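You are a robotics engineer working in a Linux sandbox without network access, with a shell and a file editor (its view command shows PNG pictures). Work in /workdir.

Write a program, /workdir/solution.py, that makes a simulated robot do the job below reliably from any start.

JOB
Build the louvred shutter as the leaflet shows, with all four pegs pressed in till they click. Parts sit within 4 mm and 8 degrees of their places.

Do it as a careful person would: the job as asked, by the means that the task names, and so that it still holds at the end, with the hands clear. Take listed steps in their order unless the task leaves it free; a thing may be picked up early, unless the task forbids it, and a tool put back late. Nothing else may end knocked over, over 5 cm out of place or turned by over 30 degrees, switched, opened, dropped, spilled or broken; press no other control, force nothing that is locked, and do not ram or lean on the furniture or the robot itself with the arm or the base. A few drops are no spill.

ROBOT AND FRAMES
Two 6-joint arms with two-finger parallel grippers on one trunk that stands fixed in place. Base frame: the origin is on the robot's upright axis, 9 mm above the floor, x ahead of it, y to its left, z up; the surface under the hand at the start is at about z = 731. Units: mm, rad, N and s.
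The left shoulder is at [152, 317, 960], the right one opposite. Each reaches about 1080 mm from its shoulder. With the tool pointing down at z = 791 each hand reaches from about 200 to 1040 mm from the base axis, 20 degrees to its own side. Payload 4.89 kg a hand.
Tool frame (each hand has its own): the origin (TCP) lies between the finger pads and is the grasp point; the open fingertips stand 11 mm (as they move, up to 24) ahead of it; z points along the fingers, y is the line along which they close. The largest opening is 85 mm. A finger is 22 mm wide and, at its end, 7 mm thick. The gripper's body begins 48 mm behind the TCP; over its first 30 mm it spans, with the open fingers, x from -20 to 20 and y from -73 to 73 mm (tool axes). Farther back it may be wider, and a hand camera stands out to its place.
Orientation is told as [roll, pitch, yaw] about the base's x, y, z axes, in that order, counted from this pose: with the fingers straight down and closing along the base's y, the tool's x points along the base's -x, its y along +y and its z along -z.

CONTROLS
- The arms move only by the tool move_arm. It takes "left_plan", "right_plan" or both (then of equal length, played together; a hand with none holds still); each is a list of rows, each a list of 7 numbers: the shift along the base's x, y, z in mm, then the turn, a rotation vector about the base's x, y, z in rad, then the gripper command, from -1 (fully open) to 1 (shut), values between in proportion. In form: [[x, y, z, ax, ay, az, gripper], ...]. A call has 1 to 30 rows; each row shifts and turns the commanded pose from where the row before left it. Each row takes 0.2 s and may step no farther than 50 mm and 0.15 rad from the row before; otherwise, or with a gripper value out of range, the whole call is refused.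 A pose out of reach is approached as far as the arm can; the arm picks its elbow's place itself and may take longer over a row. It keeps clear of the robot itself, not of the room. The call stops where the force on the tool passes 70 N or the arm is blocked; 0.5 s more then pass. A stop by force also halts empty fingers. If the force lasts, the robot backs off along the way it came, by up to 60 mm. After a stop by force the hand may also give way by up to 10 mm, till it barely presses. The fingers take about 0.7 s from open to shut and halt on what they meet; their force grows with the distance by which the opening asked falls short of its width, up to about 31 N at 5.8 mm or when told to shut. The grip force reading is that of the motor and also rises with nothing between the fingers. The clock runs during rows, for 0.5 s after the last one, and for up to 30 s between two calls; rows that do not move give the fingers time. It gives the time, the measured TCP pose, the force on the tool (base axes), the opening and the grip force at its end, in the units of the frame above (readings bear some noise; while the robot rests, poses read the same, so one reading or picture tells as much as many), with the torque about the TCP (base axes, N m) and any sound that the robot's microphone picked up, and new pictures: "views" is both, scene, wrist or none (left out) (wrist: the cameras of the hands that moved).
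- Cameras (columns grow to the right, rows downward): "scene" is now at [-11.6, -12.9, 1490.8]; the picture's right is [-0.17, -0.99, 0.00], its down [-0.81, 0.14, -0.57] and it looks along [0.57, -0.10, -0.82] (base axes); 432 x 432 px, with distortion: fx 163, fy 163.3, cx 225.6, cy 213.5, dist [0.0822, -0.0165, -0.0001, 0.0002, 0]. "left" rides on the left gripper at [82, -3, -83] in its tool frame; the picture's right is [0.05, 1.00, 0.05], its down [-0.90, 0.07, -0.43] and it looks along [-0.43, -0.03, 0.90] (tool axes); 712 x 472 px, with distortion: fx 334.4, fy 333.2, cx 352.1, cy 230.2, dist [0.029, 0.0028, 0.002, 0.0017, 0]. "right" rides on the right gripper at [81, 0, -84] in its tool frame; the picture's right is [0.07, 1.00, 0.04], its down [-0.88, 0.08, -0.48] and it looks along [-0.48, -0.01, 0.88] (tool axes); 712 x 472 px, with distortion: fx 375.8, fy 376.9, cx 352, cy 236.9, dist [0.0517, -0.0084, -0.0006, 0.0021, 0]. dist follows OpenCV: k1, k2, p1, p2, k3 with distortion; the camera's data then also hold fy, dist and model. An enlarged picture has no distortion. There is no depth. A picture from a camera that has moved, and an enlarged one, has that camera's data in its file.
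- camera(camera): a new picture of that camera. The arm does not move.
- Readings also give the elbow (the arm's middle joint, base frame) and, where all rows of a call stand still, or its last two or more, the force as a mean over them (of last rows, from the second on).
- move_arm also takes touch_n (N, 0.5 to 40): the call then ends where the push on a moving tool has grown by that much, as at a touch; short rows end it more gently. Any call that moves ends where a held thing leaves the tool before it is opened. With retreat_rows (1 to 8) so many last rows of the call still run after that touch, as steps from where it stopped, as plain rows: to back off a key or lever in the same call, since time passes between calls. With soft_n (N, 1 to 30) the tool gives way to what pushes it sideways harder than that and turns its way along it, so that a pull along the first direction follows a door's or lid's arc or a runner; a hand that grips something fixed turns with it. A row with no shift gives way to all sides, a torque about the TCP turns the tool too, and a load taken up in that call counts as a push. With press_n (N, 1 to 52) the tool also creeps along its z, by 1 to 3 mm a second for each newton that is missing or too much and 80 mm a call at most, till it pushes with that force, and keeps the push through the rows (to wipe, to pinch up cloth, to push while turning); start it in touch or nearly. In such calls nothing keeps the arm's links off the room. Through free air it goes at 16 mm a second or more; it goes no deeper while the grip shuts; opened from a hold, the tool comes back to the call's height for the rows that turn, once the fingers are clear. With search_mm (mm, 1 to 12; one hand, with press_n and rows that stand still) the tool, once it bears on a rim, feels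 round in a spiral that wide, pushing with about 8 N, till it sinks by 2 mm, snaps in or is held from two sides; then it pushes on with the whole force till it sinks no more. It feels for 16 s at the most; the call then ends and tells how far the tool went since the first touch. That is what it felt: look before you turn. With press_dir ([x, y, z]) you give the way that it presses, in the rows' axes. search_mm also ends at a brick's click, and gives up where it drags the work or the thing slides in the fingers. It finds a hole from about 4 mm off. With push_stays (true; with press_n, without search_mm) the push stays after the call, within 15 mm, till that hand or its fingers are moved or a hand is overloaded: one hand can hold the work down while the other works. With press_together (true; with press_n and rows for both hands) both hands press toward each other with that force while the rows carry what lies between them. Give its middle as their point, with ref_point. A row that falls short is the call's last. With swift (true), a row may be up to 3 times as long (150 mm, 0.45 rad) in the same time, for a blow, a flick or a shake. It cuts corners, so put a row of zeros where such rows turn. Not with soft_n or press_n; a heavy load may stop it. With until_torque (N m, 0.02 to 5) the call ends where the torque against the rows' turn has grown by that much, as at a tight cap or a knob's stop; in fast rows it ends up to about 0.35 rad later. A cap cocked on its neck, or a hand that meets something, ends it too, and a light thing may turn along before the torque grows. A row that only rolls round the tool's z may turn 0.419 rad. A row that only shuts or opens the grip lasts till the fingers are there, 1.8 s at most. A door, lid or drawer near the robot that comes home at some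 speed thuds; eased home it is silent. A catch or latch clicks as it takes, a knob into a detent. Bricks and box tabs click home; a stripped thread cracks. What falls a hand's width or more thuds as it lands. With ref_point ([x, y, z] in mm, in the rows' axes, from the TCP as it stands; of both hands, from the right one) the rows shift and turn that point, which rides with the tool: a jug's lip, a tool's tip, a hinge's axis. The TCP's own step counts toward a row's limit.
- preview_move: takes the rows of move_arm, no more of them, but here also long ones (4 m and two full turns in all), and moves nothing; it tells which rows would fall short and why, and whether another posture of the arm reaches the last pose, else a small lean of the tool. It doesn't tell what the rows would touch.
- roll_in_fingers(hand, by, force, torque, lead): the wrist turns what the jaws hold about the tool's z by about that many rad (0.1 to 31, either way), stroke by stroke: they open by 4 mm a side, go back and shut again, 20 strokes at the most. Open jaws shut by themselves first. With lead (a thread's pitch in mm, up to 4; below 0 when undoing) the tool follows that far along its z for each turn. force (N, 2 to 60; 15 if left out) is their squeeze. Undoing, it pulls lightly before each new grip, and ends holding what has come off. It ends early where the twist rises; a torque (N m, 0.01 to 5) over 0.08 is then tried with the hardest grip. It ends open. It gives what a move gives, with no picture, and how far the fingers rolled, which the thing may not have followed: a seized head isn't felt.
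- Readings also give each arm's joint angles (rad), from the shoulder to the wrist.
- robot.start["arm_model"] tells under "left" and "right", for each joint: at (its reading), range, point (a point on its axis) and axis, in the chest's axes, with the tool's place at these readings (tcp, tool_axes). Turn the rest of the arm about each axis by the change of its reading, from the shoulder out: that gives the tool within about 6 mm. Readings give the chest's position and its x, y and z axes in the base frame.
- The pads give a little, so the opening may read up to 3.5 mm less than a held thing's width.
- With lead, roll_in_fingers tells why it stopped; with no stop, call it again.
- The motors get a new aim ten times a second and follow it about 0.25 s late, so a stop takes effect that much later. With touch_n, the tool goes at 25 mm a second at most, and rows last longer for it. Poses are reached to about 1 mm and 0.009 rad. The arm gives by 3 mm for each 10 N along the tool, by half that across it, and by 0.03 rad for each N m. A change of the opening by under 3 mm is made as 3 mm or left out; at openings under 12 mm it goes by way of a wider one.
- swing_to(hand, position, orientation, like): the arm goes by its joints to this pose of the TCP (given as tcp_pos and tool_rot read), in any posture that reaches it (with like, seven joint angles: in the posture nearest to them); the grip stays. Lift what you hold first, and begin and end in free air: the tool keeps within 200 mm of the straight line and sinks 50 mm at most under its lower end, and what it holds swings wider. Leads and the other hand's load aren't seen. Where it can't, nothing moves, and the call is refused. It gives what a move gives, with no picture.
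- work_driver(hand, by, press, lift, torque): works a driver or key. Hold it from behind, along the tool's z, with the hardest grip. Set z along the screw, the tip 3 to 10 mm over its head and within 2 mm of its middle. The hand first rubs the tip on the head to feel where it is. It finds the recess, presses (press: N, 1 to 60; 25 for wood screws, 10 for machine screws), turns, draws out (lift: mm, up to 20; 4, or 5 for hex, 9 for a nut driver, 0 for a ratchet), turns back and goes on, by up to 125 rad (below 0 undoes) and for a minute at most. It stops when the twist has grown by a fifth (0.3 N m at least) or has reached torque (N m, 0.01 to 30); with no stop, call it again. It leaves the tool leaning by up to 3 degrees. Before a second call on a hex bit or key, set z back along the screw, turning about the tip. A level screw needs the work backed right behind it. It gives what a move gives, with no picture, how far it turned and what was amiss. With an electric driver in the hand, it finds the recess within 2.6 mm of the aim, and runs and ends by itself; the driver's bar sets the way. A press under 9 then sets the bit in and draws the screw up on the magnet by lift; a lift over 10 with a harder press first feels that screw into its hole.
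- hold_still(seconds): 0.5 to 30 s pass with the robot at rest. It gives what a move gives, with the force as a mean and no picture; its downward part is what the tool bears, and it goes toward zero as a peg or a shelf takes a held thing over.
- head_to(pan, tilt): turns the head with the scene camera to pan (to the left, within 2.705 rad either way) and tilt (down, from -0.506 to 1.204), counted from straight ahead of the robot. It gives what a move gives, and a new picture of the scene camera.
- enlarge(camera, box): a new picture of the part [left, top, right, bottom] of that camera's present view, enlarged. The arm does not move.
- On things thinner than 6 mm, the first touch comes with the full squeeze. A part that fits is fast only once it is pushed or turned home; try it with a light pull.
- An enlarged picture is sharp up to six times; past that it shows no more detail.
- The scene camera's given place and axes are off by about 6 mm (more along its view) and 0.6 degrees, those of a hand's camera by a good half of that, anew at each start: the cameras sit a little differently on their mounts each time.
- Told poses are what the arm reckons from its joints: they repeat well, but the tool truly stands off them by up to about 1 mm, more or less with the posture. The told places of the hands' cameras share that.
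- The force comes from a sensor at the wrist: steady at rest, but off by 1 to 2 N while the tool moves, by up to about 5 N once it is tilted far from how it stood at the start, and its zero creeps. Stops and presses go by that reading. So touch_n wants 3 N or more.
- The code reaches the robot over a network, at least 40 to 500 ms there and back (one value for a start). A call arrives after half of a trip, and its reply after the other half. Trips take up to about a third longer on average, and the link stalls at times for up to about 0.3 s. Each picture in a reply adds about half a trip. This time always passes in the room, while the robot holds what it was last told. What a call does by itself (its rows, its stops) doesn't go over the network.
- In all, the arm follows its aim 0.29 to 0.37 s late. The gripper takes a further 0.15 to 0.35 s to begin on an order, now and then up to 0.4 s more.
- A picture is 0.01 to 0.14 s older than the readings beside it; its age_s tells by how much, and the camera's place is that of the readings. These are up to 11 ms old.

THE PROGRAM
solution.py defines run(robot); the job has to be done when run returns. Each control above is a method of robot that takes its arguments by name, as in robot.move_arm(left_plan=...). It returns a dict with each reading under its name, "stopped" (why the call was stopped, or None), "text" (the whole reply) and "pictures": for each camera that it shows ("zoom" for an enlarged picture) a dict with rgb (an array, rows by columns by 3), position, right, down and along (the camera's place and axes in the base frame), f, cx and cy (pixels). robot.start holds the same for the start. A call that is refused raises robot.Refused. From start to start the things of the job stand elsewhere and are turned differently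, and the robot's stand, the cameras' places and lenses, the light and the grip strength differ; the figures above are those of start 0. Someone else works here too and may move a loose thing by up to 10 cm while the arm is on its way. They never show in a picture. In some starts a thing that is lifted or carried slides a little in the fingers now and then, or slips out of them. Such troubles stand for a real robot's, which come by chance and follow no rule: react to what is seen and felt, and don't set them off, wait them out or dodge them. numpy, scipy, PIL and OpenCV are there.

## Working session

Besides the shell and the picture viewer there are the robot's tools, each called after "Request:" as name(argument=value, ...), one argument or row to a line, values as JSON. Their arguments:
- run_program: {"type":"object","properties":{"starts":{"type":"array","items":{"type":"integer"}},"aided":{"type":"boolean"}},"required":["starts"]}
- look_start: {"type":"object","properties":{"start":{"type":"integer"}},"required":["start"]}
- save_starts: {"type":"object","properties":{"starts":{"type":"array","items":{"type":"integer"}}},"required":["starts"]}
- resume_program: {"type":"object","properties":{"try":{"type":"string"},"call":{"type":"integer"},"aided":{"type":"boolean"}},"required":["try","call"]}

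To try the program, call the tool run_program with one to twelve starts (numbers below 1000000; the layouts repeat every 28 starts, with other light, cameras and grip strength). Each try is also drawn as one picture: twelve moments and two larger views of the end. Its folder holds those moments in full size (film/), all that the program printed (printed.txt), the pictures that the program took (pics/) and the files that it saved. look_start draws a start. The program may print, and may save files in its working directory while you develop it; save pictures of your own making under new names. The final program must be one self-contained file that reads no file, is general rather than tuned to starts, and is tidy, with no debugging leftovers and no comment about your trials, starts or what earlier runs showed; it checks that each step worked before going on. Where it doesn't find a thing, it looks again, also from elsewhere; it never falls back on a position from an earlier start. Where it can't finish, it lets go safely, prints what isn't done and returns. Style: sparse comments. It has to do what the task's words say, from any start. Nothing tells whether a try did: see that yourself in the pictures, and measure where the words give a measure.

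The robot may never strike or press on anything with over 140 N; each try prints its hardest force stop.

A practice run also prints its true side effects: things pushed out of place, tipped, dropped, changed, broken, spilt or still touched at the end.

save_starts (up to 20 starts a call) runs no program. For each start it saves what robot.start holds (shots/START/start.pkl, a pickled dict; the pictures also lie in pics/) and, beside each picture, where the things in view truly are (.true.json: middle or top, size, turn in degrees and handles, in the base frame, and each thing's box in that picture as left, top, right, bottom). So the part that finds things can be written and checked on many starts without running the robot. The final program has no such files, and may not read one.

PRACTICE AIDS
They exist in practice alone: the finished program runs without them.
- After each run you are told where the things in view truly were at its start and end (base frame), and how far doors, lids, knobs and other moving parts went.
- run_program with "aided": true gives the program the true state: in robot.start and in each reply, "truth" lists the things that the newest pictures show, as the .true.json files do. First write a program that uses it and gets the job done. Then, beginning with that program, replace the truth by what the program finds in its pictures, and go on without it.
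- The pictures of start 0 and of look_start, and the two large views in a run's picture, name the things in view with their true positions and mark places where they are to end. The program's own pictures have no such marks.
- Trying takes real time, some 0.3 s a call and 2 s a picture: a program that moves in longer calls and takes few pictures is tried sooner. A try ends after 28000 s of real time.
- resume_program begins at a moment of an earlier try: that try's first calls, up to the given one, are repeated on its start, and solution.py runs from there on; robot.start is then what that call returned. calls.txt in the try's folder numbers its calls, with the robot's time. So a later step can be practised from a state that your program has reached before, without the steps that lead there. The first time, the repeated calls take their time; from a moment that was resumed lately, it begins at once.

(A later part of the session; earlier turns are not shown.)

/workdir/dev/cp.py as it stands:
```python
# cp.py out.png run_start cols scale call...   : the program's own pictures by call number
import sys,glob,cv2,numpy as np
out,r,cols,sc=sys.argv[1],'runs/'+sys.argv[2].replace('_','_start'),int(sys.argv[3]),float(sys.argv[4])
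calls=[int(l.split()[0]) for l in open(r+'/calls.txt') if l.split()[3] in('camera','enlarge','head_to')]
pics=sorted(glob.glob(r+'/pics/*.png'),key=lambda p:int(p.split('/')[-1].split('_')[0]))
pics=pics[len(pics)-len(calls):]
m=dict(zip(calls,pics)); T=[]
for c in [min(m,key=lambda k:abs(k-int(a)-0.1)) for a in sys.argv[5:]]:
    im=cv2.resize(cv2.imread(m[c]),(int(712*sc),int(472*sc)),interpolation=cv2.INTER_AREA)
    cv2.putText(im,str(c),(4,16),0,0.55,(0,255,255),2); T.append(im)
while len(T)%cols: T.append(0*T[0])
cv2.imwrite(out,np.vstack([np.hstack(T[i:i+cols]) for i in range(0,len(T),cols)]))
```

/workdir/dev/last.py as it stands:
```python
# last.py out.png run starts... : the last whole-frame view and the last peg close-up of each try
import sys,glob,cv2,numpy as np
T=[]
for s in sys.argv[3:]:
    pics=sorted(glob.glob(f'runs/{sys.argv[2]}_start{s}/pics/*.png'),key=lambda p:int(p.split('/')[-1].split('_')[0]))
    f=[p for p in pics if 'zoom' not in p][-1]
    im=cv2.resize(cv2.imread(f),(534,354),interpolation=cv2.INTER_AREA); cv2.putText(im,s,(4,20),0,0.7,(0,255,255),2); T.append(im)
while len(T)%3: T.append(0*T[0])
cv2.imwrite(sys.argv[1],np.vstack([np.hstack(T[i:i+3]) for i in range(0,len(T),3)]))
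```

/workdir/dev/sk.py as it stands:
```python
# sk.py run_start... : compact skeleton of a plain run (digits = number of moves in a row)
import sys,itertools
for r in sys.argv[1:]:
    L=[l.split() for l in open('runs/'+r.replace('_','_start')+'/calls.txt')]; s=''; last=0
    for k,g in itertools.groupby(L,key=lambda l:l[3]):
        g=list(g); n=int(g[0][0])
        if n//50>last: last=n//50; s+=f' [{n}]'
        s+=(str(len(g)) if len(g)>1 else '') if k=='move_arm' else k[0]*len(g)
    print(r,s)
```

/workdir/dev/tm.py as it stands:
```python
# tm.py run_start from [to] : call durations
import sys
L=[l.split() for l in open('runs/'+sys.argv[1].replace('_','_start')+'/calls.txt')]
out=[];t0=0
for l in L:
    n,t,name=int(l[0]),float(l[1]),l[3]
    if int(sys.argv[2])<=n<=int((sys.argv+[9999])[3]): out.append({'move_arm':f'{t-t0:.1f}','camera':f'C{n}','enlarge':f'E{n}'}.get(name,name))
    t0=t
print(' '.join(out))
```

Request:
run_program(
  starts=[2085,2086,2087,2088,2089,2090,2091,2092,2094,2095,2096,2097],
)

```text
start 2085: the program ran to its end; ended at 920 s after 463 calls; force stops 0; side effects: none; picture: runs/047_start2085/film.png
truly, at the start (base frame, mm): white shutter frame middle [833.0, 24.0, 755.0], turned 20.0 degrees; teal slat middle [700.0, 473.0, 762.0], turned 102.0 degrees; teal slat middle [707.0, 437.0, 762.0], turned -78.0 degrees; teal slat middle [715.0, 402.0, 762.0], turned 102.0 degrees; teal slat middle [722.0, 367.0, 762.0], turned 102.0 degrees; teal slat middle [729.0, 331.0, 762.0], turned 102.0 degrees; teal slat middle [736.0, 296.0, 762.0], turned 102.0 degrees; teal slat middle [744.0, 261.0, 762.0], turned 102.0 degrees; teal slat middle [751.0, 226.0, 762.0], turned 102.0 degrees; white cover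 strip middle [836.0, -166.0, 756.0], turned -168.0 degrees; white cover strip middle [847.0, -233.0, 756.0], turned 13.0 degrees; wooden peg middle [985.0, -332.0, 740.0], turned 45.0 degrees; wooden peg middle [849.0, -277.0, 762.0], turned -89.0 degrees; wooden peg middle [918.0, -275.0, 763.0], turned -70.0 degrees; wooden peg middle [726.0, -352.0, 740.0], turned 32.0 degrees; slat board middle [726.0, 349.0, 744.0], turned -78.0 degrees
truly, at the end (base frame, mm): white shutter frame middle [831.0, 23.0, 755.0], turned 20.0 degrees; teal slat middle [732.0, -12.0, 754.0], turned 20.0 degrees; teal slat middle [760.0, -2.0, 754.0], turned -160.0 degrees; teal slat middle [873.0, 39.0, 754.0], turned 20.0 degrees; teal slat middle [901.0, 49.0, 754.0], turned 20.0 degrees; teal slat middle [816.0, 18.0, 754.0], turned 20.0 degrees; teal slat middle [788.0, 8.0, 754.0], turned 20.0 degrees; teal slat middle [929.0, 59.0, 754.0], turned 20.0 degrees; teal slat middle [845.0, 28.0, 754.0], turned 20.0 degrees; white cover strip middle [863.0, -68.0, 780.0], turned -160.0 degrees; white cover strip middle [799.0, 114.0, 780.0], turned -160.0 degrees; wooden peg middle [893.0, 147.0, 781.0], turned -145.0 degrees; folded red t-shirt middle [615.0, 761.0, 763.0], turned -76.0 degrees; folded red t-shirt middle [627.0, 756.0, 742.0], turned -79.0 degrees; pink wrapped soap middle [812.0, 680.0, 742.0], turned -58.0 degrees; green soap dish middle [817.0, 843.0, 740.0], turned -94.0 degrees
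truly, parts that move: brown gift mailer right front ear turns from 90 (shut) to 0 (open) degrees: -0 at the start, -0 to -0 on the way, -0 at the end
Setback: the fingers met something.
Setback: the frame does not show where it was.

start 2086: the program ran to its end; ended at 988 s after 452 calls; force stops 0; side effects: none; picture: runs/047_start2086/film.png
truly, at the start (base frame, mm): white shutter frame middle [886.0, -42.0, 755.0], turned -72.0 degrees; teal slat middle [755.0, 416.0, 762.0], turned 99.0 degrees; teal slat middle [760.0, 380.0, 762.0], turned 99.0 degrees; teal slat middle [766.0, 345.0, 762.0], turned 99.0 degrees; teal slat middle [771.0, 309.0, 762.0], turned 99.0 degrees; teal slat middle [777.0, 274.0, 762.0], turned 99.0 degrees; teal slat middle [783.0, 238.0, 762.0], turned 99.0 degrees; teal slat middle [788.0, 203.0, 762.0], turned 99.0 degrees; teal slat middle [794.0, 167.0, 762.0], turned 99.0 degrees; white cover strip middle [892.0, -247.0, 756.0], turned -163.0 degrees; white cover strip middle [900.0, -329.0, 756.0], turned -167.0 degrees; wooden peg middle [981.0, -458.0, 740.0], turned -158.0 degrees; wooden peg middle [885.0, -397.0, 764.0], turned 125.0 degrees; wooden peg middle [944.0, -384.0, 764.0], turned 155.0 degrees; wooden peg middle [1077.0, -248.0, 740.0], turned 61.0 degrees; slat board middle [774.0, 292.0, 744.0], turned -81.0 degrees
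truly, at the end (base frame, mm): white shutter frame middle [886.0, -42.0, 755.0], turned -73.0 degrees; teal slat middle [863.0, 30.0, 755.0], turned -73.0 degrees; teal slat middle [854.0, 58.0, 755.0], turned 107.0 degrees; teal slat middle [917.0, -142.0, 755.0], turned 107.0 degrees; teal slat middle [881.0, -28.0, 755.0], turned 107.0 degrees; teal slat middle [872.0, 1.0, 755.0], turned 107.0 degrees; teal slat middle [899.0, -85.0, 755.0], turned 107.0 degrees; teal slat middle [908.0, -114.0, 755.0], turned 107.0 degrees; teal slat middle [891.0, -56.0, 755.0], turned 107.0 degrees; white cover strip middle [979.0, -14.0, 780.0], turned -73.0 degrees; white cover strip middle [794.0, -72.0, 780.0], turned -73.0 degrees; wooden peg middle [948.0, 82.0, 782.0], turned -158.0 degrees; wooden peg middle [825.0, -167.0, 782.0], turned 129.0 degrees; wooden peg middle [765.0, 24.0, 782.0], turned -172.0 degrees; wooden peg middle [1008.0, -109.0, 782.0], turned -178.0 degrees; folded red t-shirt middle [622.0, 682.0, 764.0], turned -76.0 degrees
Setback: the frame does not show where it was.

start 2087: the program ran to its end; ended at 1788 s after 758 calls; force stops 0; side effects: none; picture: runs/047_start2087/film.png
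truly, at the start (base frame, mm): white shutter frame middle [801.0, 105.0, 759.0], turned -87.0 degrees; teal slat middle [1020.0, -169.0, 766.0], turned 3.0 degrees; teal slat middle [984.0, -171.0, 766.0], turned 3.0 degrees; teal slat middle [948.0, -172.0, 766.0], turned 3.0 degrees; teal slat middle [912.0, -174.0, 766.0], turned 3.0 degrees; teal slat middle [876.0, -176.0, 766.0], turned 3.0 degrees; teal slat middle [840.0, -178.0, 766.0], turned 3.0 degrees; teal slat middle [804.0, -179.0, 766.0], turned 3.0 degrees; teal slat middle [768.0, -181.0, 766.0], turned 3.0 degrees; white cover strip middle [753.0, 430.0, 760.0], turned 106.0 degrees; white cover strip middle [827.0, 461.0, 760.0], turned 98.0 degrees; wooden peg middle [924.0, 409.0, 754.0], turned 4.0 degrees; wooden peg middle [886.0, 436.0, 767.0], turned 162.0 degrees; wooden peg middle [869.0, 494.0, 767.0], turned 41.0 degrees; wooden peg middle [974.0, -315.0, 744.0], turned -105.0 degrees; peg board middle [825.0, 450.0, 754.0], turned 16.0 degrees
truly, at the end (base frame, mm): white shutter frame middle [800.0, 105.0, 759.0], turned -87.0 degrees; teal slat middle [804.0, 31.0, 758.0], turned -87.0 degrees; teal slat middle [806.0, 1.0, 758.0], turned 93.0 degrees; teal slat middle [794.0, 210.0, 758.0], turned -87.0 degrees; teal slat middle [803.0, 61.0, 758.0], turned 93.0 degrees; teal slat middle [801.0, 91.0, 758.0], turned 93.0 degrees; teal slat middle [796.0, 181.0, 758.0], turned -87.0 degrees; teal slat middle [799.0, 121.0, 758.0], turned -87.0 degrees; teal slat middle [797.0, 151.0, 758.0], turned 93.0 degrees; white cover strip middle [896.0, 111.0, 784.0], turned 93.0 degrees; white cover strip middle [704.0, 99.0, 784.0], turned -87.0 degrees; wooden peg middle [902.0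, 11.0, 786.0], turned -119.0 degrees; wooden peg middle [698.0, 199.0, 785.0], turned 1.0 degrees; wooden peg middle [890.0, 210.0, 785.0], turned 31.0 degrees; folded red t-shirt middle [750.0, 859.0, 767.0], turned -84.0 degrees; folded red t-shirt middle [761.0, 853.0, 746.0], turned -86.0 degrees
Setback: no slat can be gripped.
Setback: no slat can be gripped.
Setback: no slat can be gripped.
Setback: no slat can be gripped.
Setback: no slat can be gripped.
Setback: no slat can be gripped.
Setback: no slat can be gripped.
Setback: no slat can be gripped.
Setback: no slat can be gripped.
Setback: the slat did not go in.

start 2088: the program ran to its end; ended at 892 s after 422 calls; force stops 0; side effects: none; picture: runs/047_start2088/film.png
truly, at the start (base frame, mm): white shutter frame middle [815.0, -40.0, 754.0], turned -162.0 degrees; teal slat middle [713.0, -345.0, 761.0], turned -172.0 degrees; teal slat middle [748.0, -340.0, 761.0], turned -172.0 degrees; teal slat middle [784.0, -335.0, 761.0], turned -172.0 degrees; teal slat middle [819.0, -329.0, 761.0], turned -172.0 degrees; teal slat middle [855.0, -324.0, 761.0], turned -172.0 degrees; teal slat middle [891.0, -319.0, 761.0], turned -172.0 degrees; teal slat middle [926.0, -314.0, 761.0], turned -172.0 degrees; teal slat middle [962.0, -308.0, 761.0], turned -172.0 degrees; white cover strip middle [880.0, 307.0, 755.0], turned 90.0 degrees; white cover strip middle [802.0, 331.0, 755.0], turned 87.0 degrees; wooden peg middle [691.0, -478.0, 739.0], turned -123.0 degrees; wooden peg middle [741.0, 280.0, 762.0], turned 13.0 degrees; wooden peg middle [826.0, -448.0, 738.0], turned -86.0 degrees; peg board middle [795.0, 313.0, 749.0], turned -177.0 degrees
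truly, at the end (base frame, mm): white shutter frame middle [815.0, -40.0, 754.0], turned -162.0 degrees; teal slat middle [859.0, -26.0, 753.0], turned -162.0 degrees; teal slat middle [887.0, -16.0, 753.0], turned -162.0 degrees; teal slat middle [830.0, -34.0, 753.0], turned 18.0 degrees; teal slat middle [802.0, -44.0, 753.0], turned -162.0 degrees; teal slat middle [716.0, -73.0, 753.0], turned -162.0 degrees; teal slat middle [916.0, -7.0, 753.0], turned -162.0 degrees; teal slat middle [745.0, -63.0, 753.0], turned 18.0 degrees; teal slat middle [774.0, -54.0, 753.0], turned 18.0 degrees; white cover strip middle [846.0, -131.0, 779.0], turned -162.0 degrees; white cover strip middle [785.0, 51.0, 779.0], turned -162.0 degrees; wooden peg middle [941.0, -100.0, 780.0], turned -162.0 degrees; wooden peg middle [880.0, 83.0, 780.0], turned -137.0 degrees; wooden peg middle [690.0, 20.0, 780.0], turned -89.0 degrees; wooden peg middle [751.0, -163.0, 780.0], turned -28.0 degrees; folded red t-shirt middle [753.0, 713.0, 762.0], turned -87.0 degrees

start 2089: the program ran to its end; ended at 909 s after 450 calls; force stops 0; side effects: none; picture: runs/047_start2089/film.png
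truly, at the start (base frame, mm): white shutter frame middle [821.0, 239.0, 757.0], turned 106.0 degrees; teal slat middle [956.0, -19.0, 764.0], turned -158.0 degrees; teal slat middle [923.0, -33.0, 764.0], turned 22.0 degrees; teal slat middle [889.0, -46.0, 764.0], turned 22.0 degrees; teal slat middle [856.0, -60.0, 764.0], turned 22.0 degrees; teal slat middle [823.0, -73.0, 764.0], turned 22.0 degrees; teal slat middle [789.0, -87.0, 764.0], turned 22.0 degrees; teal slat middle [756.0, -100.0, 764.0], turned 22.0 degrees; teal slat middle [722.0, -114.0, 764.0], turned 22.0 degrees; white cover strip middle [636.0, 530.0, 758.0], turned 108.0 degrees; white cover strip middle [699.0, 550.0, 758.0], turned 104.0 degrees; wooden peg middle [825.0, 458.0, 751.0], turned -160.0 degrees; wooden peg middle [768.0, 542.0, 765.0], turned 148.0 degrees; wooden peg middle [770.0, 598.0, 765.0], turned 160.0 degrees; wooden peg middle [907.0, -186.0, 742.0], turned -178.0 degrees; peg board middle [706.0, 553.0, 752.0], turned 18.0 degrees
truly, at the end (base frame, mm): white shutter frame middle [821.0, 239.0, 757.0], turned 106.0 degrees; teal slat middle [792.0, 339.0, 756.0], turned -74.0 degrees; teal slat middle [850.0, 137.0, 756.0], turned 106.0 degrees; teal slat middle [843.0, 166.0, 756.0], turned 106.0 degrees; teal slat middle [800.0, 310.0, 756.0], turned 106.0 degrees; teal slat middle [834.0, 195.0, 756.0], turned 106.0 degrees; teal slat middle [809.0, 282.0, 756.0], turned 106.0 degrees; teal slat middle [818.0, 253.0, 756.0], turned 106.0 degrees; teal slat middle [825.0, 223.0, 756.0], turned 106.0 degrees; white cover strip middle [914.0, 266.0, 782.0], turned 106.0 degrees; white cover strip middle [729.0, 212.0, 782.0], turned -74.0 degrees;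 wooden peg middle [886.0, 361.0, 783.0], turned 175.0 degrees; wooden peg middle [757.0, 116.0, 783.0], turned 29.0 degrees; wooden peg middle [701.0, 308.0, 783.0], turned 86.0 degrees; wooden peg middle [941.0, 169.0, 783.0], turned 165.0 degrees; folded red t-shirt middle [595.0, 959.0, 765.0], turned -77.0 degrees
Setback: the slat sticks in its slot.

start 2090: the program ran to its end; ended at 1127 s after 490 calls; force stops 0; side effects: none; picture: runs/047_start2090/film.png
truly, at the start (base frame, mm): white shutter frame middle [806.0, -168.0, 757.0], turned -11.0 degrees; teal slat middle [930.0, 303.0, 764.0], turned 72.0 degrees; teal slat middle [919.0, 269.0, 764.0], turned 72.0 degrees; teal slat middle [908.0, 234.0, 764.0], turned 72.0 degrees; teal slat middle [897.0, 200.0, 764.0], turned 72.0 degrees; teal slat middle [886.0, 166.0, 764.0], turned 72.0 degrees; teal slat middle [875.0, 132.0, 764.0], turned 72.0 degrees; teal slat middle [864.0, 97.0, 764.0], turned 72.0 degrees; teal slat middle [853.0, 63.0, 764.0], turned 72.0 degrees; white cover strip middle [770.0, -386.0, 758.0], turned 170.0 degrees; white cover strip middle [765.0, -441.0, 758.0], turned 170.0 degrees; wooden peg middle [579.0, -411.0, 742.0], turned -56.0 degrees; wooden peg middle [724.0, -497.0, 765.0], turned -6.0 degrees; wooden peg middle [644.0, -467.0, 752.0], turned -25.0 degrees; peg board middle [763.0, -449.0, 752.0], turned -100.0 degrees
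truly, at the end (base frame, mm): white shutter frame middle [805.0, -167.0, 757.0], turned -11.0 degrees; teal slat middle [907.0, -188.0, 756.0], turned -11.0 degrees; teal slat middle [730.0, -154.0, 756.0], turned -11.0 degrees; teal slat middle [701.0, -147.0, 756.0], turned -11.0 degrees; teal slat middle [877.0, -182.0, 756.0], turned -11.0 degrees; teal slat middle [848.0, -176.0, 756.0], turned 169.0 degrees; teal slat middle [819.0, -171.0, 756.0], turned 169.0 degrees; teal slat middle [789.0, -165.0, 756.0], turned 169.0 degrees; teal slat middle [760.0, -159.0, 756.0], turned 169.0 degrees; white cover strip middle [823.0, -73.0, 782.0], turned 169.0 degrees; white cover strip middle [786.0, -262.0, 782.0], turned 169.0 degrees; wooden peg middle [921.0, -92.0, 783.0], turned -163.0 degrees; folded red t-shirt middle [962.0, 589.0, 765.0], turned -103.0 degrees; folded red t-shirt middle [971.0, 579.0, 744.0], turned -105.0 degrees; peg board middle [763.0, -448.0, 752.0], turned -100.0 degrees
Setback: the slat did not go in.
Setback: the slat sticks in its slot.
Setback: the frame does not show where it was.

start 2091: the program ran to its end; ended at 979 s after 465 calls; force stops 0; side effects: none; picture: runs/047_start2091/film.png
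truly, at the start (base frame, mm): white shutter frame middle [846.0, -55.0, 759.0], turned -95.0 degrees; teal slat middle [861.0, 420.0, 766.0], turned 87.0 degrees; teal slat middle [859.0, 384.0, 766.0], turned 87.0 degrees; teal slat middle [857.0, 349.0, 766.0], turned 87.0 degrees; teal slat middle [855.0, 313.0, 766.0], turned 87.0 degrees; teal slat middle [853.0, 277.0, 766.0], turned 87.0 degrees; teal slat middle [850.0, 241.0, 766.0], turned 87.0 degrees; teal slat middle [848.0, 205.0, 766.0], turned 86.0 degrees; teal slat middle [846.0, 169.0, 766.0], turned 87.0 degrees; white cover strip middle [794.0, -292.0, 760.0], turned 155.0 degrees; white cover strip middle [796.0, -381.0, 760.0], turned 159.0 degrees; wooden peg middle [627.0, -118.0, 744.0], turned 57.0 degrees; wooden peg middle [753.0, -419.0, 767.0], turned -44.0 degrees; wooden peg middle [790.0, -451.0, 767.0], turned -163.0 degrees; wooden peg middle [642.0, -387.0, 750.0], turned -171.0 degrees; slat board middle [854.0, 295.0, 748.0], turned -93.0 degrees
truly, at the end (base frame, mm): white shutter frame middle [848.0, -56.0, 759.0], turned -95.0 degrees; teal slat middle [847.0, -70.0, 758.0], turned 85.0 degrees; teal slat middle [857.0, 50.0, 758.0], turned 85.0 degrees; teal slat middle [850.0, -40.0, 758.0], turned 85.0 degrees; teal slat middle [855.0, 20.0, 758.0], turned 85.0 degrees; teal slat middle [852.0, -10.0, 758.0], turned 85.0 degrees; teal slat middle [845.0, -100.0, 758.0], turned 85.0 degrees; teal slat middle [839.0, -159.0, 758.0], turned 85.0 degrees; teal slat middle [843.0, -130.0, 758.0], turned 85.0 degrees; white cover strip middle [944.0, -64.0, 784.0], turned -95.0 degrees; white cover strip middle [752.0, -48.0, 784.0], turned -94.0 degrees; wooden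 peg middle [952.0, 36.0, 785.0], turned -156.0 degrees; wooden peg middle [745.0, -148.0, 785.0], turned -3.0 degrees; wooden peg middle [761.0, 52.0, 785.0], turned 162.0 degrees; wooden peg middle [936.0, -163.0, 785.0], turned -132.0 degrees; folded red t-shirt middle [784.0, 692.0, 767.0], turned -90.0 degrees

start 2092: the program ran to its end; ended at 962 s after 443 calls; force stops 0; side effects: none; picture: runs/047_start2092/film.png
truly, at the start (base frame, mm): white shutter frame middle [780.0, 142.0, 767.0], turned 15.0 degrees; teal slat middle [661.0, 544.0, 774.0], turned 112.0 degrees; teal slat middle [674.0, 511.0, 774.0], turned 112.0 degrees; teal slat middle [687.0, 477.0, 774.0], turned 112.0 degrees; teal slat middle [701.0, 444.0, 774.0], turned 112.0 degrees; teal slat middle [714.0, 411.0, 774.0], turned 112.0 degrees; teal slat middle [727.0, 377.0, 774.0], turned 112.0 degrees; teal slat middle [741.0, 344.0, 774.0], turned 112.0 degrees; teal slat middle [754.0, 310.0, 774.0], turned 112.0 degrees; white cover strip middle [825.0, -96.0, 768.0], turned -163.0 degrees; white cover strip middle [866.0, -153.0, 768.0], turned -162.0 degrees; wooden peg middle [762.0, -335.0, 752.0], turned 147.0 degrees; wooden peg middle [863.0, -233.0, 775.0], turned -68.0 degrees; wooden peg middle [914.0, -191.0, 775.0], turned -116.0 degrees; wooden peg middle [988.0, -287.0, 752.0], turned -48.0 degrees; slat board middle [707.0, 427.0, 756.0], turned -68.0 degrees
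truly, at the end (base frame, mm): white shutter frame middle [779.0, 141.0, 767.0], turned 15.0 degrees; teal slat middle [764.0, 137.0, 766.0], turned 15.0 degrees; teal slat middle [793.0, 145.0, 766.0], turned 15.0 degrees; teal slat middle [851.0, 161.0, 766.0], turned 15.0 degrees; teal slat middle [677.0, 114.0, 766.0], turned 15.0 degrees; teal slat middle [879.0, 169.0, 766.0], turned 15.0 degrees; teal slat middle [735.0, 130.0, 766.0], turned 15.0 degrees; teal slat middle [706.0, 121.0, 766.0], turned 15.0 degrees; teal slat middle [821.0, 154.0, 766.0], turned 15.0 degrees; white cover strip middle [753.0, 234.0, 792.0], turned -164.0 degrees; white cover strip middle [805.0, 48.0, 792.0], turned -165.0 degrees; wooden peg middle [850.0, 261.0, 793.0], turned -137.0 degrees; wooden peg middle [708.0, 22.0, 793.0], turned -98.0 degrees; wooden peg middle [657.0, 207.0, 793.0], turned -86.0 degrees; wooden peg middle [901.0, 75.0, 793.0], turned -147.0 degrees; folded red t-shirt middle [575.0, 829.0, 775.0], turned -76.0 degrees
Setback: the frame does not show where it was.

start 2094: the program ran to its end; ended at 990 s after 421 calls; force stops 0; side effects: none; picture: runs/047_start2094/film.png
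truly, at the start (base frame, mm): white shutter frame middle [788.0, -88.0, 771.0], turned -96.0 degrees; teal slat middle [852.0, 367.0, 778.0], turned 77.0 degrees; teal slat middle [844.0, 332.0, 778.0], turned 78.0 degrees; teal slat middle [837.0, 297.0, 778.0], turned 78.0 degrees; teal slat middle [829.0, 262.0, 778.0], turned 78.0 degrees; teal slat middle [821.0, 226.0, 778.0], turned 78.0 degrees; teal slat middle [814.0, 191.0, 778.0], turned 78.0 degrees; teal slat middle [806.0, 156.0, 778.0], turned 78.0 degrees; teal slat middle [798.0, 121.0, 778.0], turned 78.0 degrees; white cover strip middle [721.0, -299.0, 772.0], turned 168.0 degrees; white cover strip middle [744.0, -390.0, 772.0], turned 170.0 degrees; wooden peg middle [572.0, -315.0, 756.0], turned 131.0 degrees; wooden peg middle [701.0, -437.0, 779.0], turned 19.0 degrees; wooden peg middle [761.0, -439.0, 779.0], turned 117.0 degrees; wooden peg middle [712.0, -470.0, 766.0], turned 60.0 degrees; peg board middle [733.0, -383.0, 766.0], turned -92.0 degrees
truly, at the end (base frame, mm): white shutter frame middle [788.0, -88.0, 771.0], turned -96.0 degrees; teal slat middle [787.0, -102.0, 770.0], turned 84.0 degrees; teal slat middle [789.0, -72.0, 770.0], turned 84.0 degrees; teal slat middle [797.0, -13.0, 770.0], turned 84.0 degrees; teal slat middle [793.0, -43.0, 770.0], turned 84.0 degrees; teal slat middle [799.0, 17.0, 770.0], turned 84.0 degrees; teal slat middle [777.0, -192.0, 770.0], turned 84.0 degrees; teal slat middle [780.0, -162.0, 770.0], turned 84.0 degrees; teal slat middle [783.0, -132.0, 770.0], turned 84.0 degrees; white cover strip middle [692.0, -77.0, 796.0], turned 84.0 degrees; white cover strip middle [884.0, -99.0, 796.0], turned -96.0 degrees; wooden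 peg middle [894.0, 1.0, 798.0], turned -178.0 degrees; wooden peg middle [704.0, 22.0, 797.0], turned 43.0 degrees; wooden peg middle [682.0, -177.0, 797.0], turned 172.0 degrees; wooden peg middle [872.0, -198.0, 797.0], turned 176.0 degrees; folded red t-shirt middle [875.0, 667.0, 779.0], turned -99.0 degrees

start 2095: the program ran to its end; ended at 879 s after 419 calls; force stops 0; side effects: none; picture: runs/047_start2095/film.png
truly, at the start (base frame, mm): white shutter frame middle [805.0, -105.0, 770.0], turned -92.0 degrees; teal slat middle [821.0, 341.0, 777.0], turned 91.0 degrees; teal slat middle [822.0, 305.0, 777.0], turned 91.0 degrees; teal slat middle [822.0, 269.0, 777.0], turned 91.0 degrees; teal slat middle [823.0, 233.0, 777.0], turned 91.0 degrees; teal slat middle [824.0, 197.0, 777.0], turned 91.0 degrees; teal slat middle [825.0, 161.0, 777.0], turned 91.0 degrees; teal slat middle [826.0, 125.0, 777.0], turned 91.0 degrees; teal slat middle [826.0, 89.0, 777.0], turned 91.0 degrees; white cover strip middle [830.0, -337.0, 763.0], turned -7.0 degrees; white cover strip middle [798.0, -420.0, 771.0], turned -20.0 degrees; wooden peg middle [894.0, -531.0, 765.0], turned 136.0 degrees; wooden peg middle [750.0, -487.0, 779.0], turned -97.0 degrees; wooden peg middle [621.0, -257.0, 755.0], turned -18.0 degrees; peg board middle [787.0, -436.0, 765.0], turned -97.0 degrees
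truly, at the end (base frame, mm): white shutter frame middle [804.0, -105.0, 770.0], turned -92.0 degrees; teal slat middle [808.0, 1.0, 770.0], turned 88.0 degrees; teal slat middle [806.0, -29.0, 770.0], turned 88.0 degrees; teal slat middle [805.0, -59.0, 770.0], turned 88.0 degrees; teal slat middle [805.0, -89.0, 770.0], turned 88.0 degrees; teal slat middle [800.0, -209.0, 770.0], turned 88.0 degrees; teal slat middle [803.0, -119.0, 770.0], turned 88.0 degrees; teal slat middle [801.0, -179.0, 770.0], turned 88.0 degrees; teal slat middle [802.0, -149.0, 770.0], turned 88.0 degrees; white cover strip middle [708.0, -101.0, 795.0], turned 88.0 degrees; white cover strip middle [901.0, -108.0, 795.0], turned 88.0 degrees; wooden peg middle [896.0, -208.0, 797.0], turned -169.0 degrees; folded red t-shirt middle [785.0, 621.0, 779.0], turned -91.0 degrees; folded red t-shirt middle [795.0, 613.0, 757.0], turned -93.0 degrees; pink wrapped soap middle [949.0, 502.0, 757.0], turned -45.0 degrees; peg board middle [786.0, -434.0, 765.0], turned -97.0 degrees

start 2096: the program ran to its end; ended at 1132 s after 456 calls; force stops 0; side effects: none; picture: runs/047_start2096/film.png
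truly, at the start (base frame, mm): white shutter frame middle [805.0, 39.0, 762.0], turned -79.0 degrees; teal slat middle [721.0, 473.0, 769.0], turned 101.0 degrees; teal slat middle [728.0, 437.0, 769.0], turned 101.0 degrees; teal slat middle [735.0, 402.0, 769.0], turned 101.0 degrees; teal slat middle [741.0, 366.0, 769.0], turned 101.0 degrees; teal slat middle [748.0, 331.0, 769.0], turned 101.0 degrees; teal slat middle [755.0, 296.0, 769.0], turned 101.0 degrees; teal slat middle [761.0, 260.0, 769.0], turned -80.0 degrees; teal slat middle [768.0, 225.0, 769.0], turned -79.0 degrees; white cover strip middle [842.0, -207.0, 763.0], turned -169.0 degrees; white cover strip middle [863.0, -286.0, 763.0], turned -170.0 degrees; wooden peg middle [837.0, -340.0, 770.0], turned 32.0 degrees; wooden peg middle [890.0, -350.0, 769.0], turned 15.0 degrees; slat board middle [745.0, 349.0, 751.0], turned -79.0 degrees; peg board middle [856.0, -280.0, 757.0], turned -79.0 degrees
truly, at the end (base frame, mm): white shutter frame middle [802.0, 39.0, 762.0], turned -79.0 degrees; teal slat middle [793.0, 83.0, 761.0], turned 101.0 degrees; teal slat middle [781.0, 142.0, 761.0], turned 101.0 degrees; teal slat middle [787.0, 113.0, 761.0], turned 101.0 degrees; teal slat middle [805.0, 25.0, 761.0], turned 101.0 degrees; teal slat middle [799.0, 54.0, 761.0], turned 101.0 degrees; teal slat middle [822.0, -64.0, 761.0], turned 101.0 degrees; teal slat middle [811.0, -5.0, 761.0], turned -79.0 degrees; teal slat middle [817.0, -34.0, 761.0], turned -79.0 degrees; white cover strip middle [896.0, 58.0, 787.0], turned 101.0 degrees; white cover strip middle [707.0, 20.0, 787.0], turned -79.0 degrees; wooden peg middle [877.0, 155.0, 788.0], turned 131.0 degrees; wooden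 peg middle [688.0, 118.0, 788.0], turned 56.0 degrees; wooden peg middle [916.0, -41.0, 788.0], turned -49.0 degrees; folded red t-shirt middle [621.0, 751.0, 770.0], turned -78.0 degrees; folded red t-shirt middle [633.0, 745.0, 749.0], turned -81.0 degrees
Setback: the fingers met something.

start 2097: the program ran to its end; ended at 934 s after 415 calls; force stops 0; side effects: none; picture: runs/047_start2097/film.png
truly, at the start (base frame, mm): white shutter frame middle [847.0, -78.0, 758.0], turned -88.0 degrees; teal slat middle [769.0, 400.0, 765.0], turned 107.0 degrees; teal slat middle [779.0, 365.0, 765.0], turned 107.0 degrees; teal slat middle [789.0, 331.0, 765.0], turned 107.0 degrees; teal slat middle [800.0, 296.0, 765.0], turned 107.0 degrees; teal slat middle [810.0, 262.0, 765.0], turned 107.0 degrees; teal slat middle [820.0, 228.0, 765.0], turned 107.0 degrees; teal slat middle [831.0, 193.0, 765.0], turned 107.0 degrees; teal slat middle [841.0, 159.0, 765.0], turned 107.0 degrees; white cover strip middle [828.0, -277.0, 759.0], turned 2.0 degrees; white cover strip middle [821.0, -347.0, 759.0], turned -175.0 degrees; wooden peg middle [750.0, -501.0, 743.0], turned -137.0 degrees; wooden peg middle [821.0, -413.0, 766.0], turned -140.0 degrees; wooden peg middle [881.0, -410.0, 766.0], turned -129.0 degrees; wooden peg middle [869.0, -509.0, 743.0], turned -108.0 degrees; slat board middle [805.0, 279.0, 747.0], turned -73.0 degrees
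truly, at the end (base frame, mm): white shutter frame middle [846.0, -78.0, 758.0], turned -89.0 degrees; teal slat middle [843.0, 28.0, 757.0], turned 91.0 degrees; teal slat middle [844.0, -2.0, 757.0], turned 91.0 degrees; teal slat middle [844.0, -32.0, 757.0], turned 91.0 degrees; teal slat middle [845.0, -62.0, 757.0], turned 91.0 degrees; teal slat middle [848.0, -182.0, 757.0], turned 91.0 degrees; teal slat middle [846.0, -92.0, 757.0], turned 91.0 degrees; teal slat middle [848.0, -152.0, 757.0], turned 91.0 degrees; teal slat middle [847.0, -122.0, 757.0], turned 91.0 degrees; white cover strip middle [749.0, -80.0, 783.0], turned 91.0 degrees; white cover strip middle [942.0, -76.0, 783.0], turned -88.0 degrees; wooden peg middle [945.0, -175.0, 785.0], turned -178.0 degrees; folded red t-shirt middle [761.0, 686.0, 766.0], turned -86.0 degrees; folded red t-shirt middle [773.0, 679.0, 745.0], turned -89.0 degrees; pink wrapped soap middle [945.0, 567.0, 745.0], turned -71.0 degrees; green soap dish middle [961.0, 787.0, 743.0], turned -84.0 degrees
```

```bash
cd /workdir; python dev/sk.py 047_2087; ls -d runs/*start{2059,2031,2115,2003} 2>/dev/null; python dev/sk.py 036_2059; python dev/last.py v/a.png 047 2085 2087 2090 2095 2096 2097
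```

```text
047_2087 h3eeeee2ccccc2ccccceeeeeeeeecccc [50]cccc4ccc6c3c2cc4cc5c3c [100]2cc4cc5c3ccc4cc5c3ccc4 [151]cc5c3ccc4cc5c3cc8cceeee [203]cccccccccc8cceeeeccccc [250]ccccc8cceeeeccccccccccceeee [302]ccccccccceeeeccccccccccceeee [352]ccccccccceeeeccccccccccceeee [402]ccccccccccceeeeccccccccc2c [450]c4cc4c6ccc2c5c3ccccc6 [501]cc5c2c5c3c2ceeeecccccc4c2c [550]8ccc4cc8ccceeeeeeeeeee [602]ee2ee4e2ece7ce6cee4eec [650]e7ce7c3ee4eece8ce6 [701]c2ee10ee4e2ece7ce8c [750]c8
runs/034_start2031
runs/036_start2059
036_2059 h2eeeee2ccccc2ccccceeeeeeeeeccc4 [51]cc5c4c2cc4cc2c5c3ccc4c [100]c2c5c3ccc4cc2c5c3ccc4cc2 [151]c5c3ccc4cc2c5c3cc8cc [200]eeeecc2cc4cc5c3cc8cceeeec [250]ccc4cc2c5c3c2ceeeecccccc5 [301]c2c8ccc4cc8ccceeeeee [350]eeeeee2ee4e2ece7ce6cee4e [400]ece7ce7c3ee4eece8ce7 [455]c2ee10ee4e2ece7ce7 [501]cc10
```

View /workdir/v/a.png

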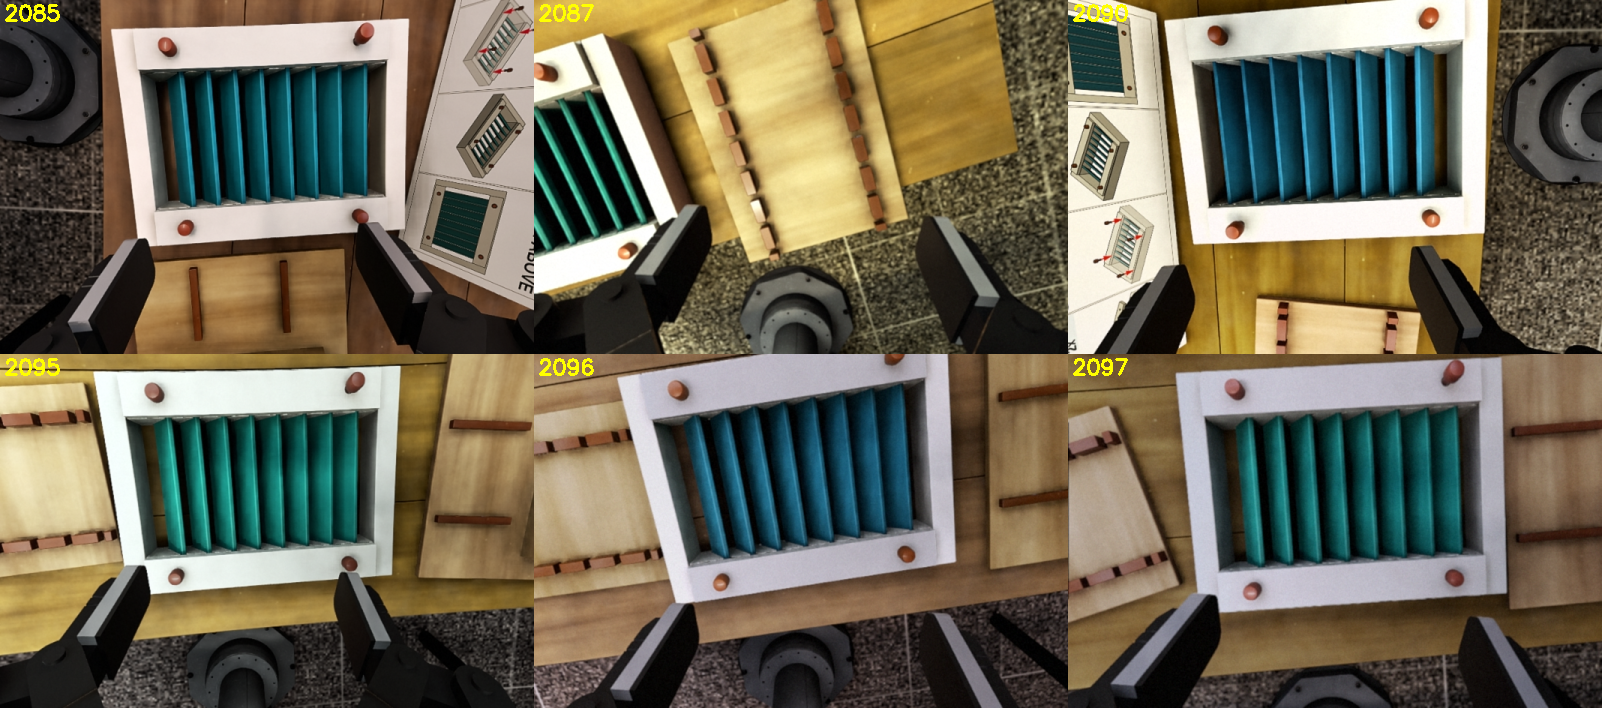

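```bash
cd /workdir && python dev/tm.py 047_2087 38 60; python dev/tm.py 047_2087 183 260; python dev/tm.py 047_2087 420 470; python dev/cp.py v/a.png 047_2087 3 0.75 43 45 203 241 243 302 304 428 466
```

```text
E38 E39 E40 E41 3.9 C43 8.9 C45 2.6 C47 2.6 C49 3.0 C51 3.4 C53 33.2 C55 1.8 C57 2.5 2.6 2.0
3.1 C184 3.8 C186 7.3 2.1 2.6 1.9 2.8 1.8 2.1 3.8 C195 2.7 C197 5.3 E199 E200 E201 E202 3.8 C204 4.9 C206 9.9 C208 5.1 C210 10.1 C212 2.5 C214 2.5 C216 2.0 C218 2.6 C220 12.2 C222 6.5 2.0 2.6 1.9 2.8 2.1 2.0 3.9 C231 2.8 C233 5.4 E235 E236 E237 E238 4.4 C240 6.4 C242 5.9 C244 5.1 C246 9.9 C248 3.4 C250 3.1 C252 2.4 C254 2.6 C256 12.0 C258 7.2 2.0
12.2 C421 3.0 C423 5.5 E425 E426 E427 E428 4.4 C430 4.2 C432 6.0 C434 4.5 C436 8.9 C438 3.2 C440 2.5 C442 3.6 C444 2.7 C446 15.2 2.0 C449 1.7 C451 2.2 2.7 1.8 2.0 C456 6.4 C458 6.3 8.6 6.8 3.6 C463 1.4 1.4 1.2 2.1 1.6 4.3 C470
```

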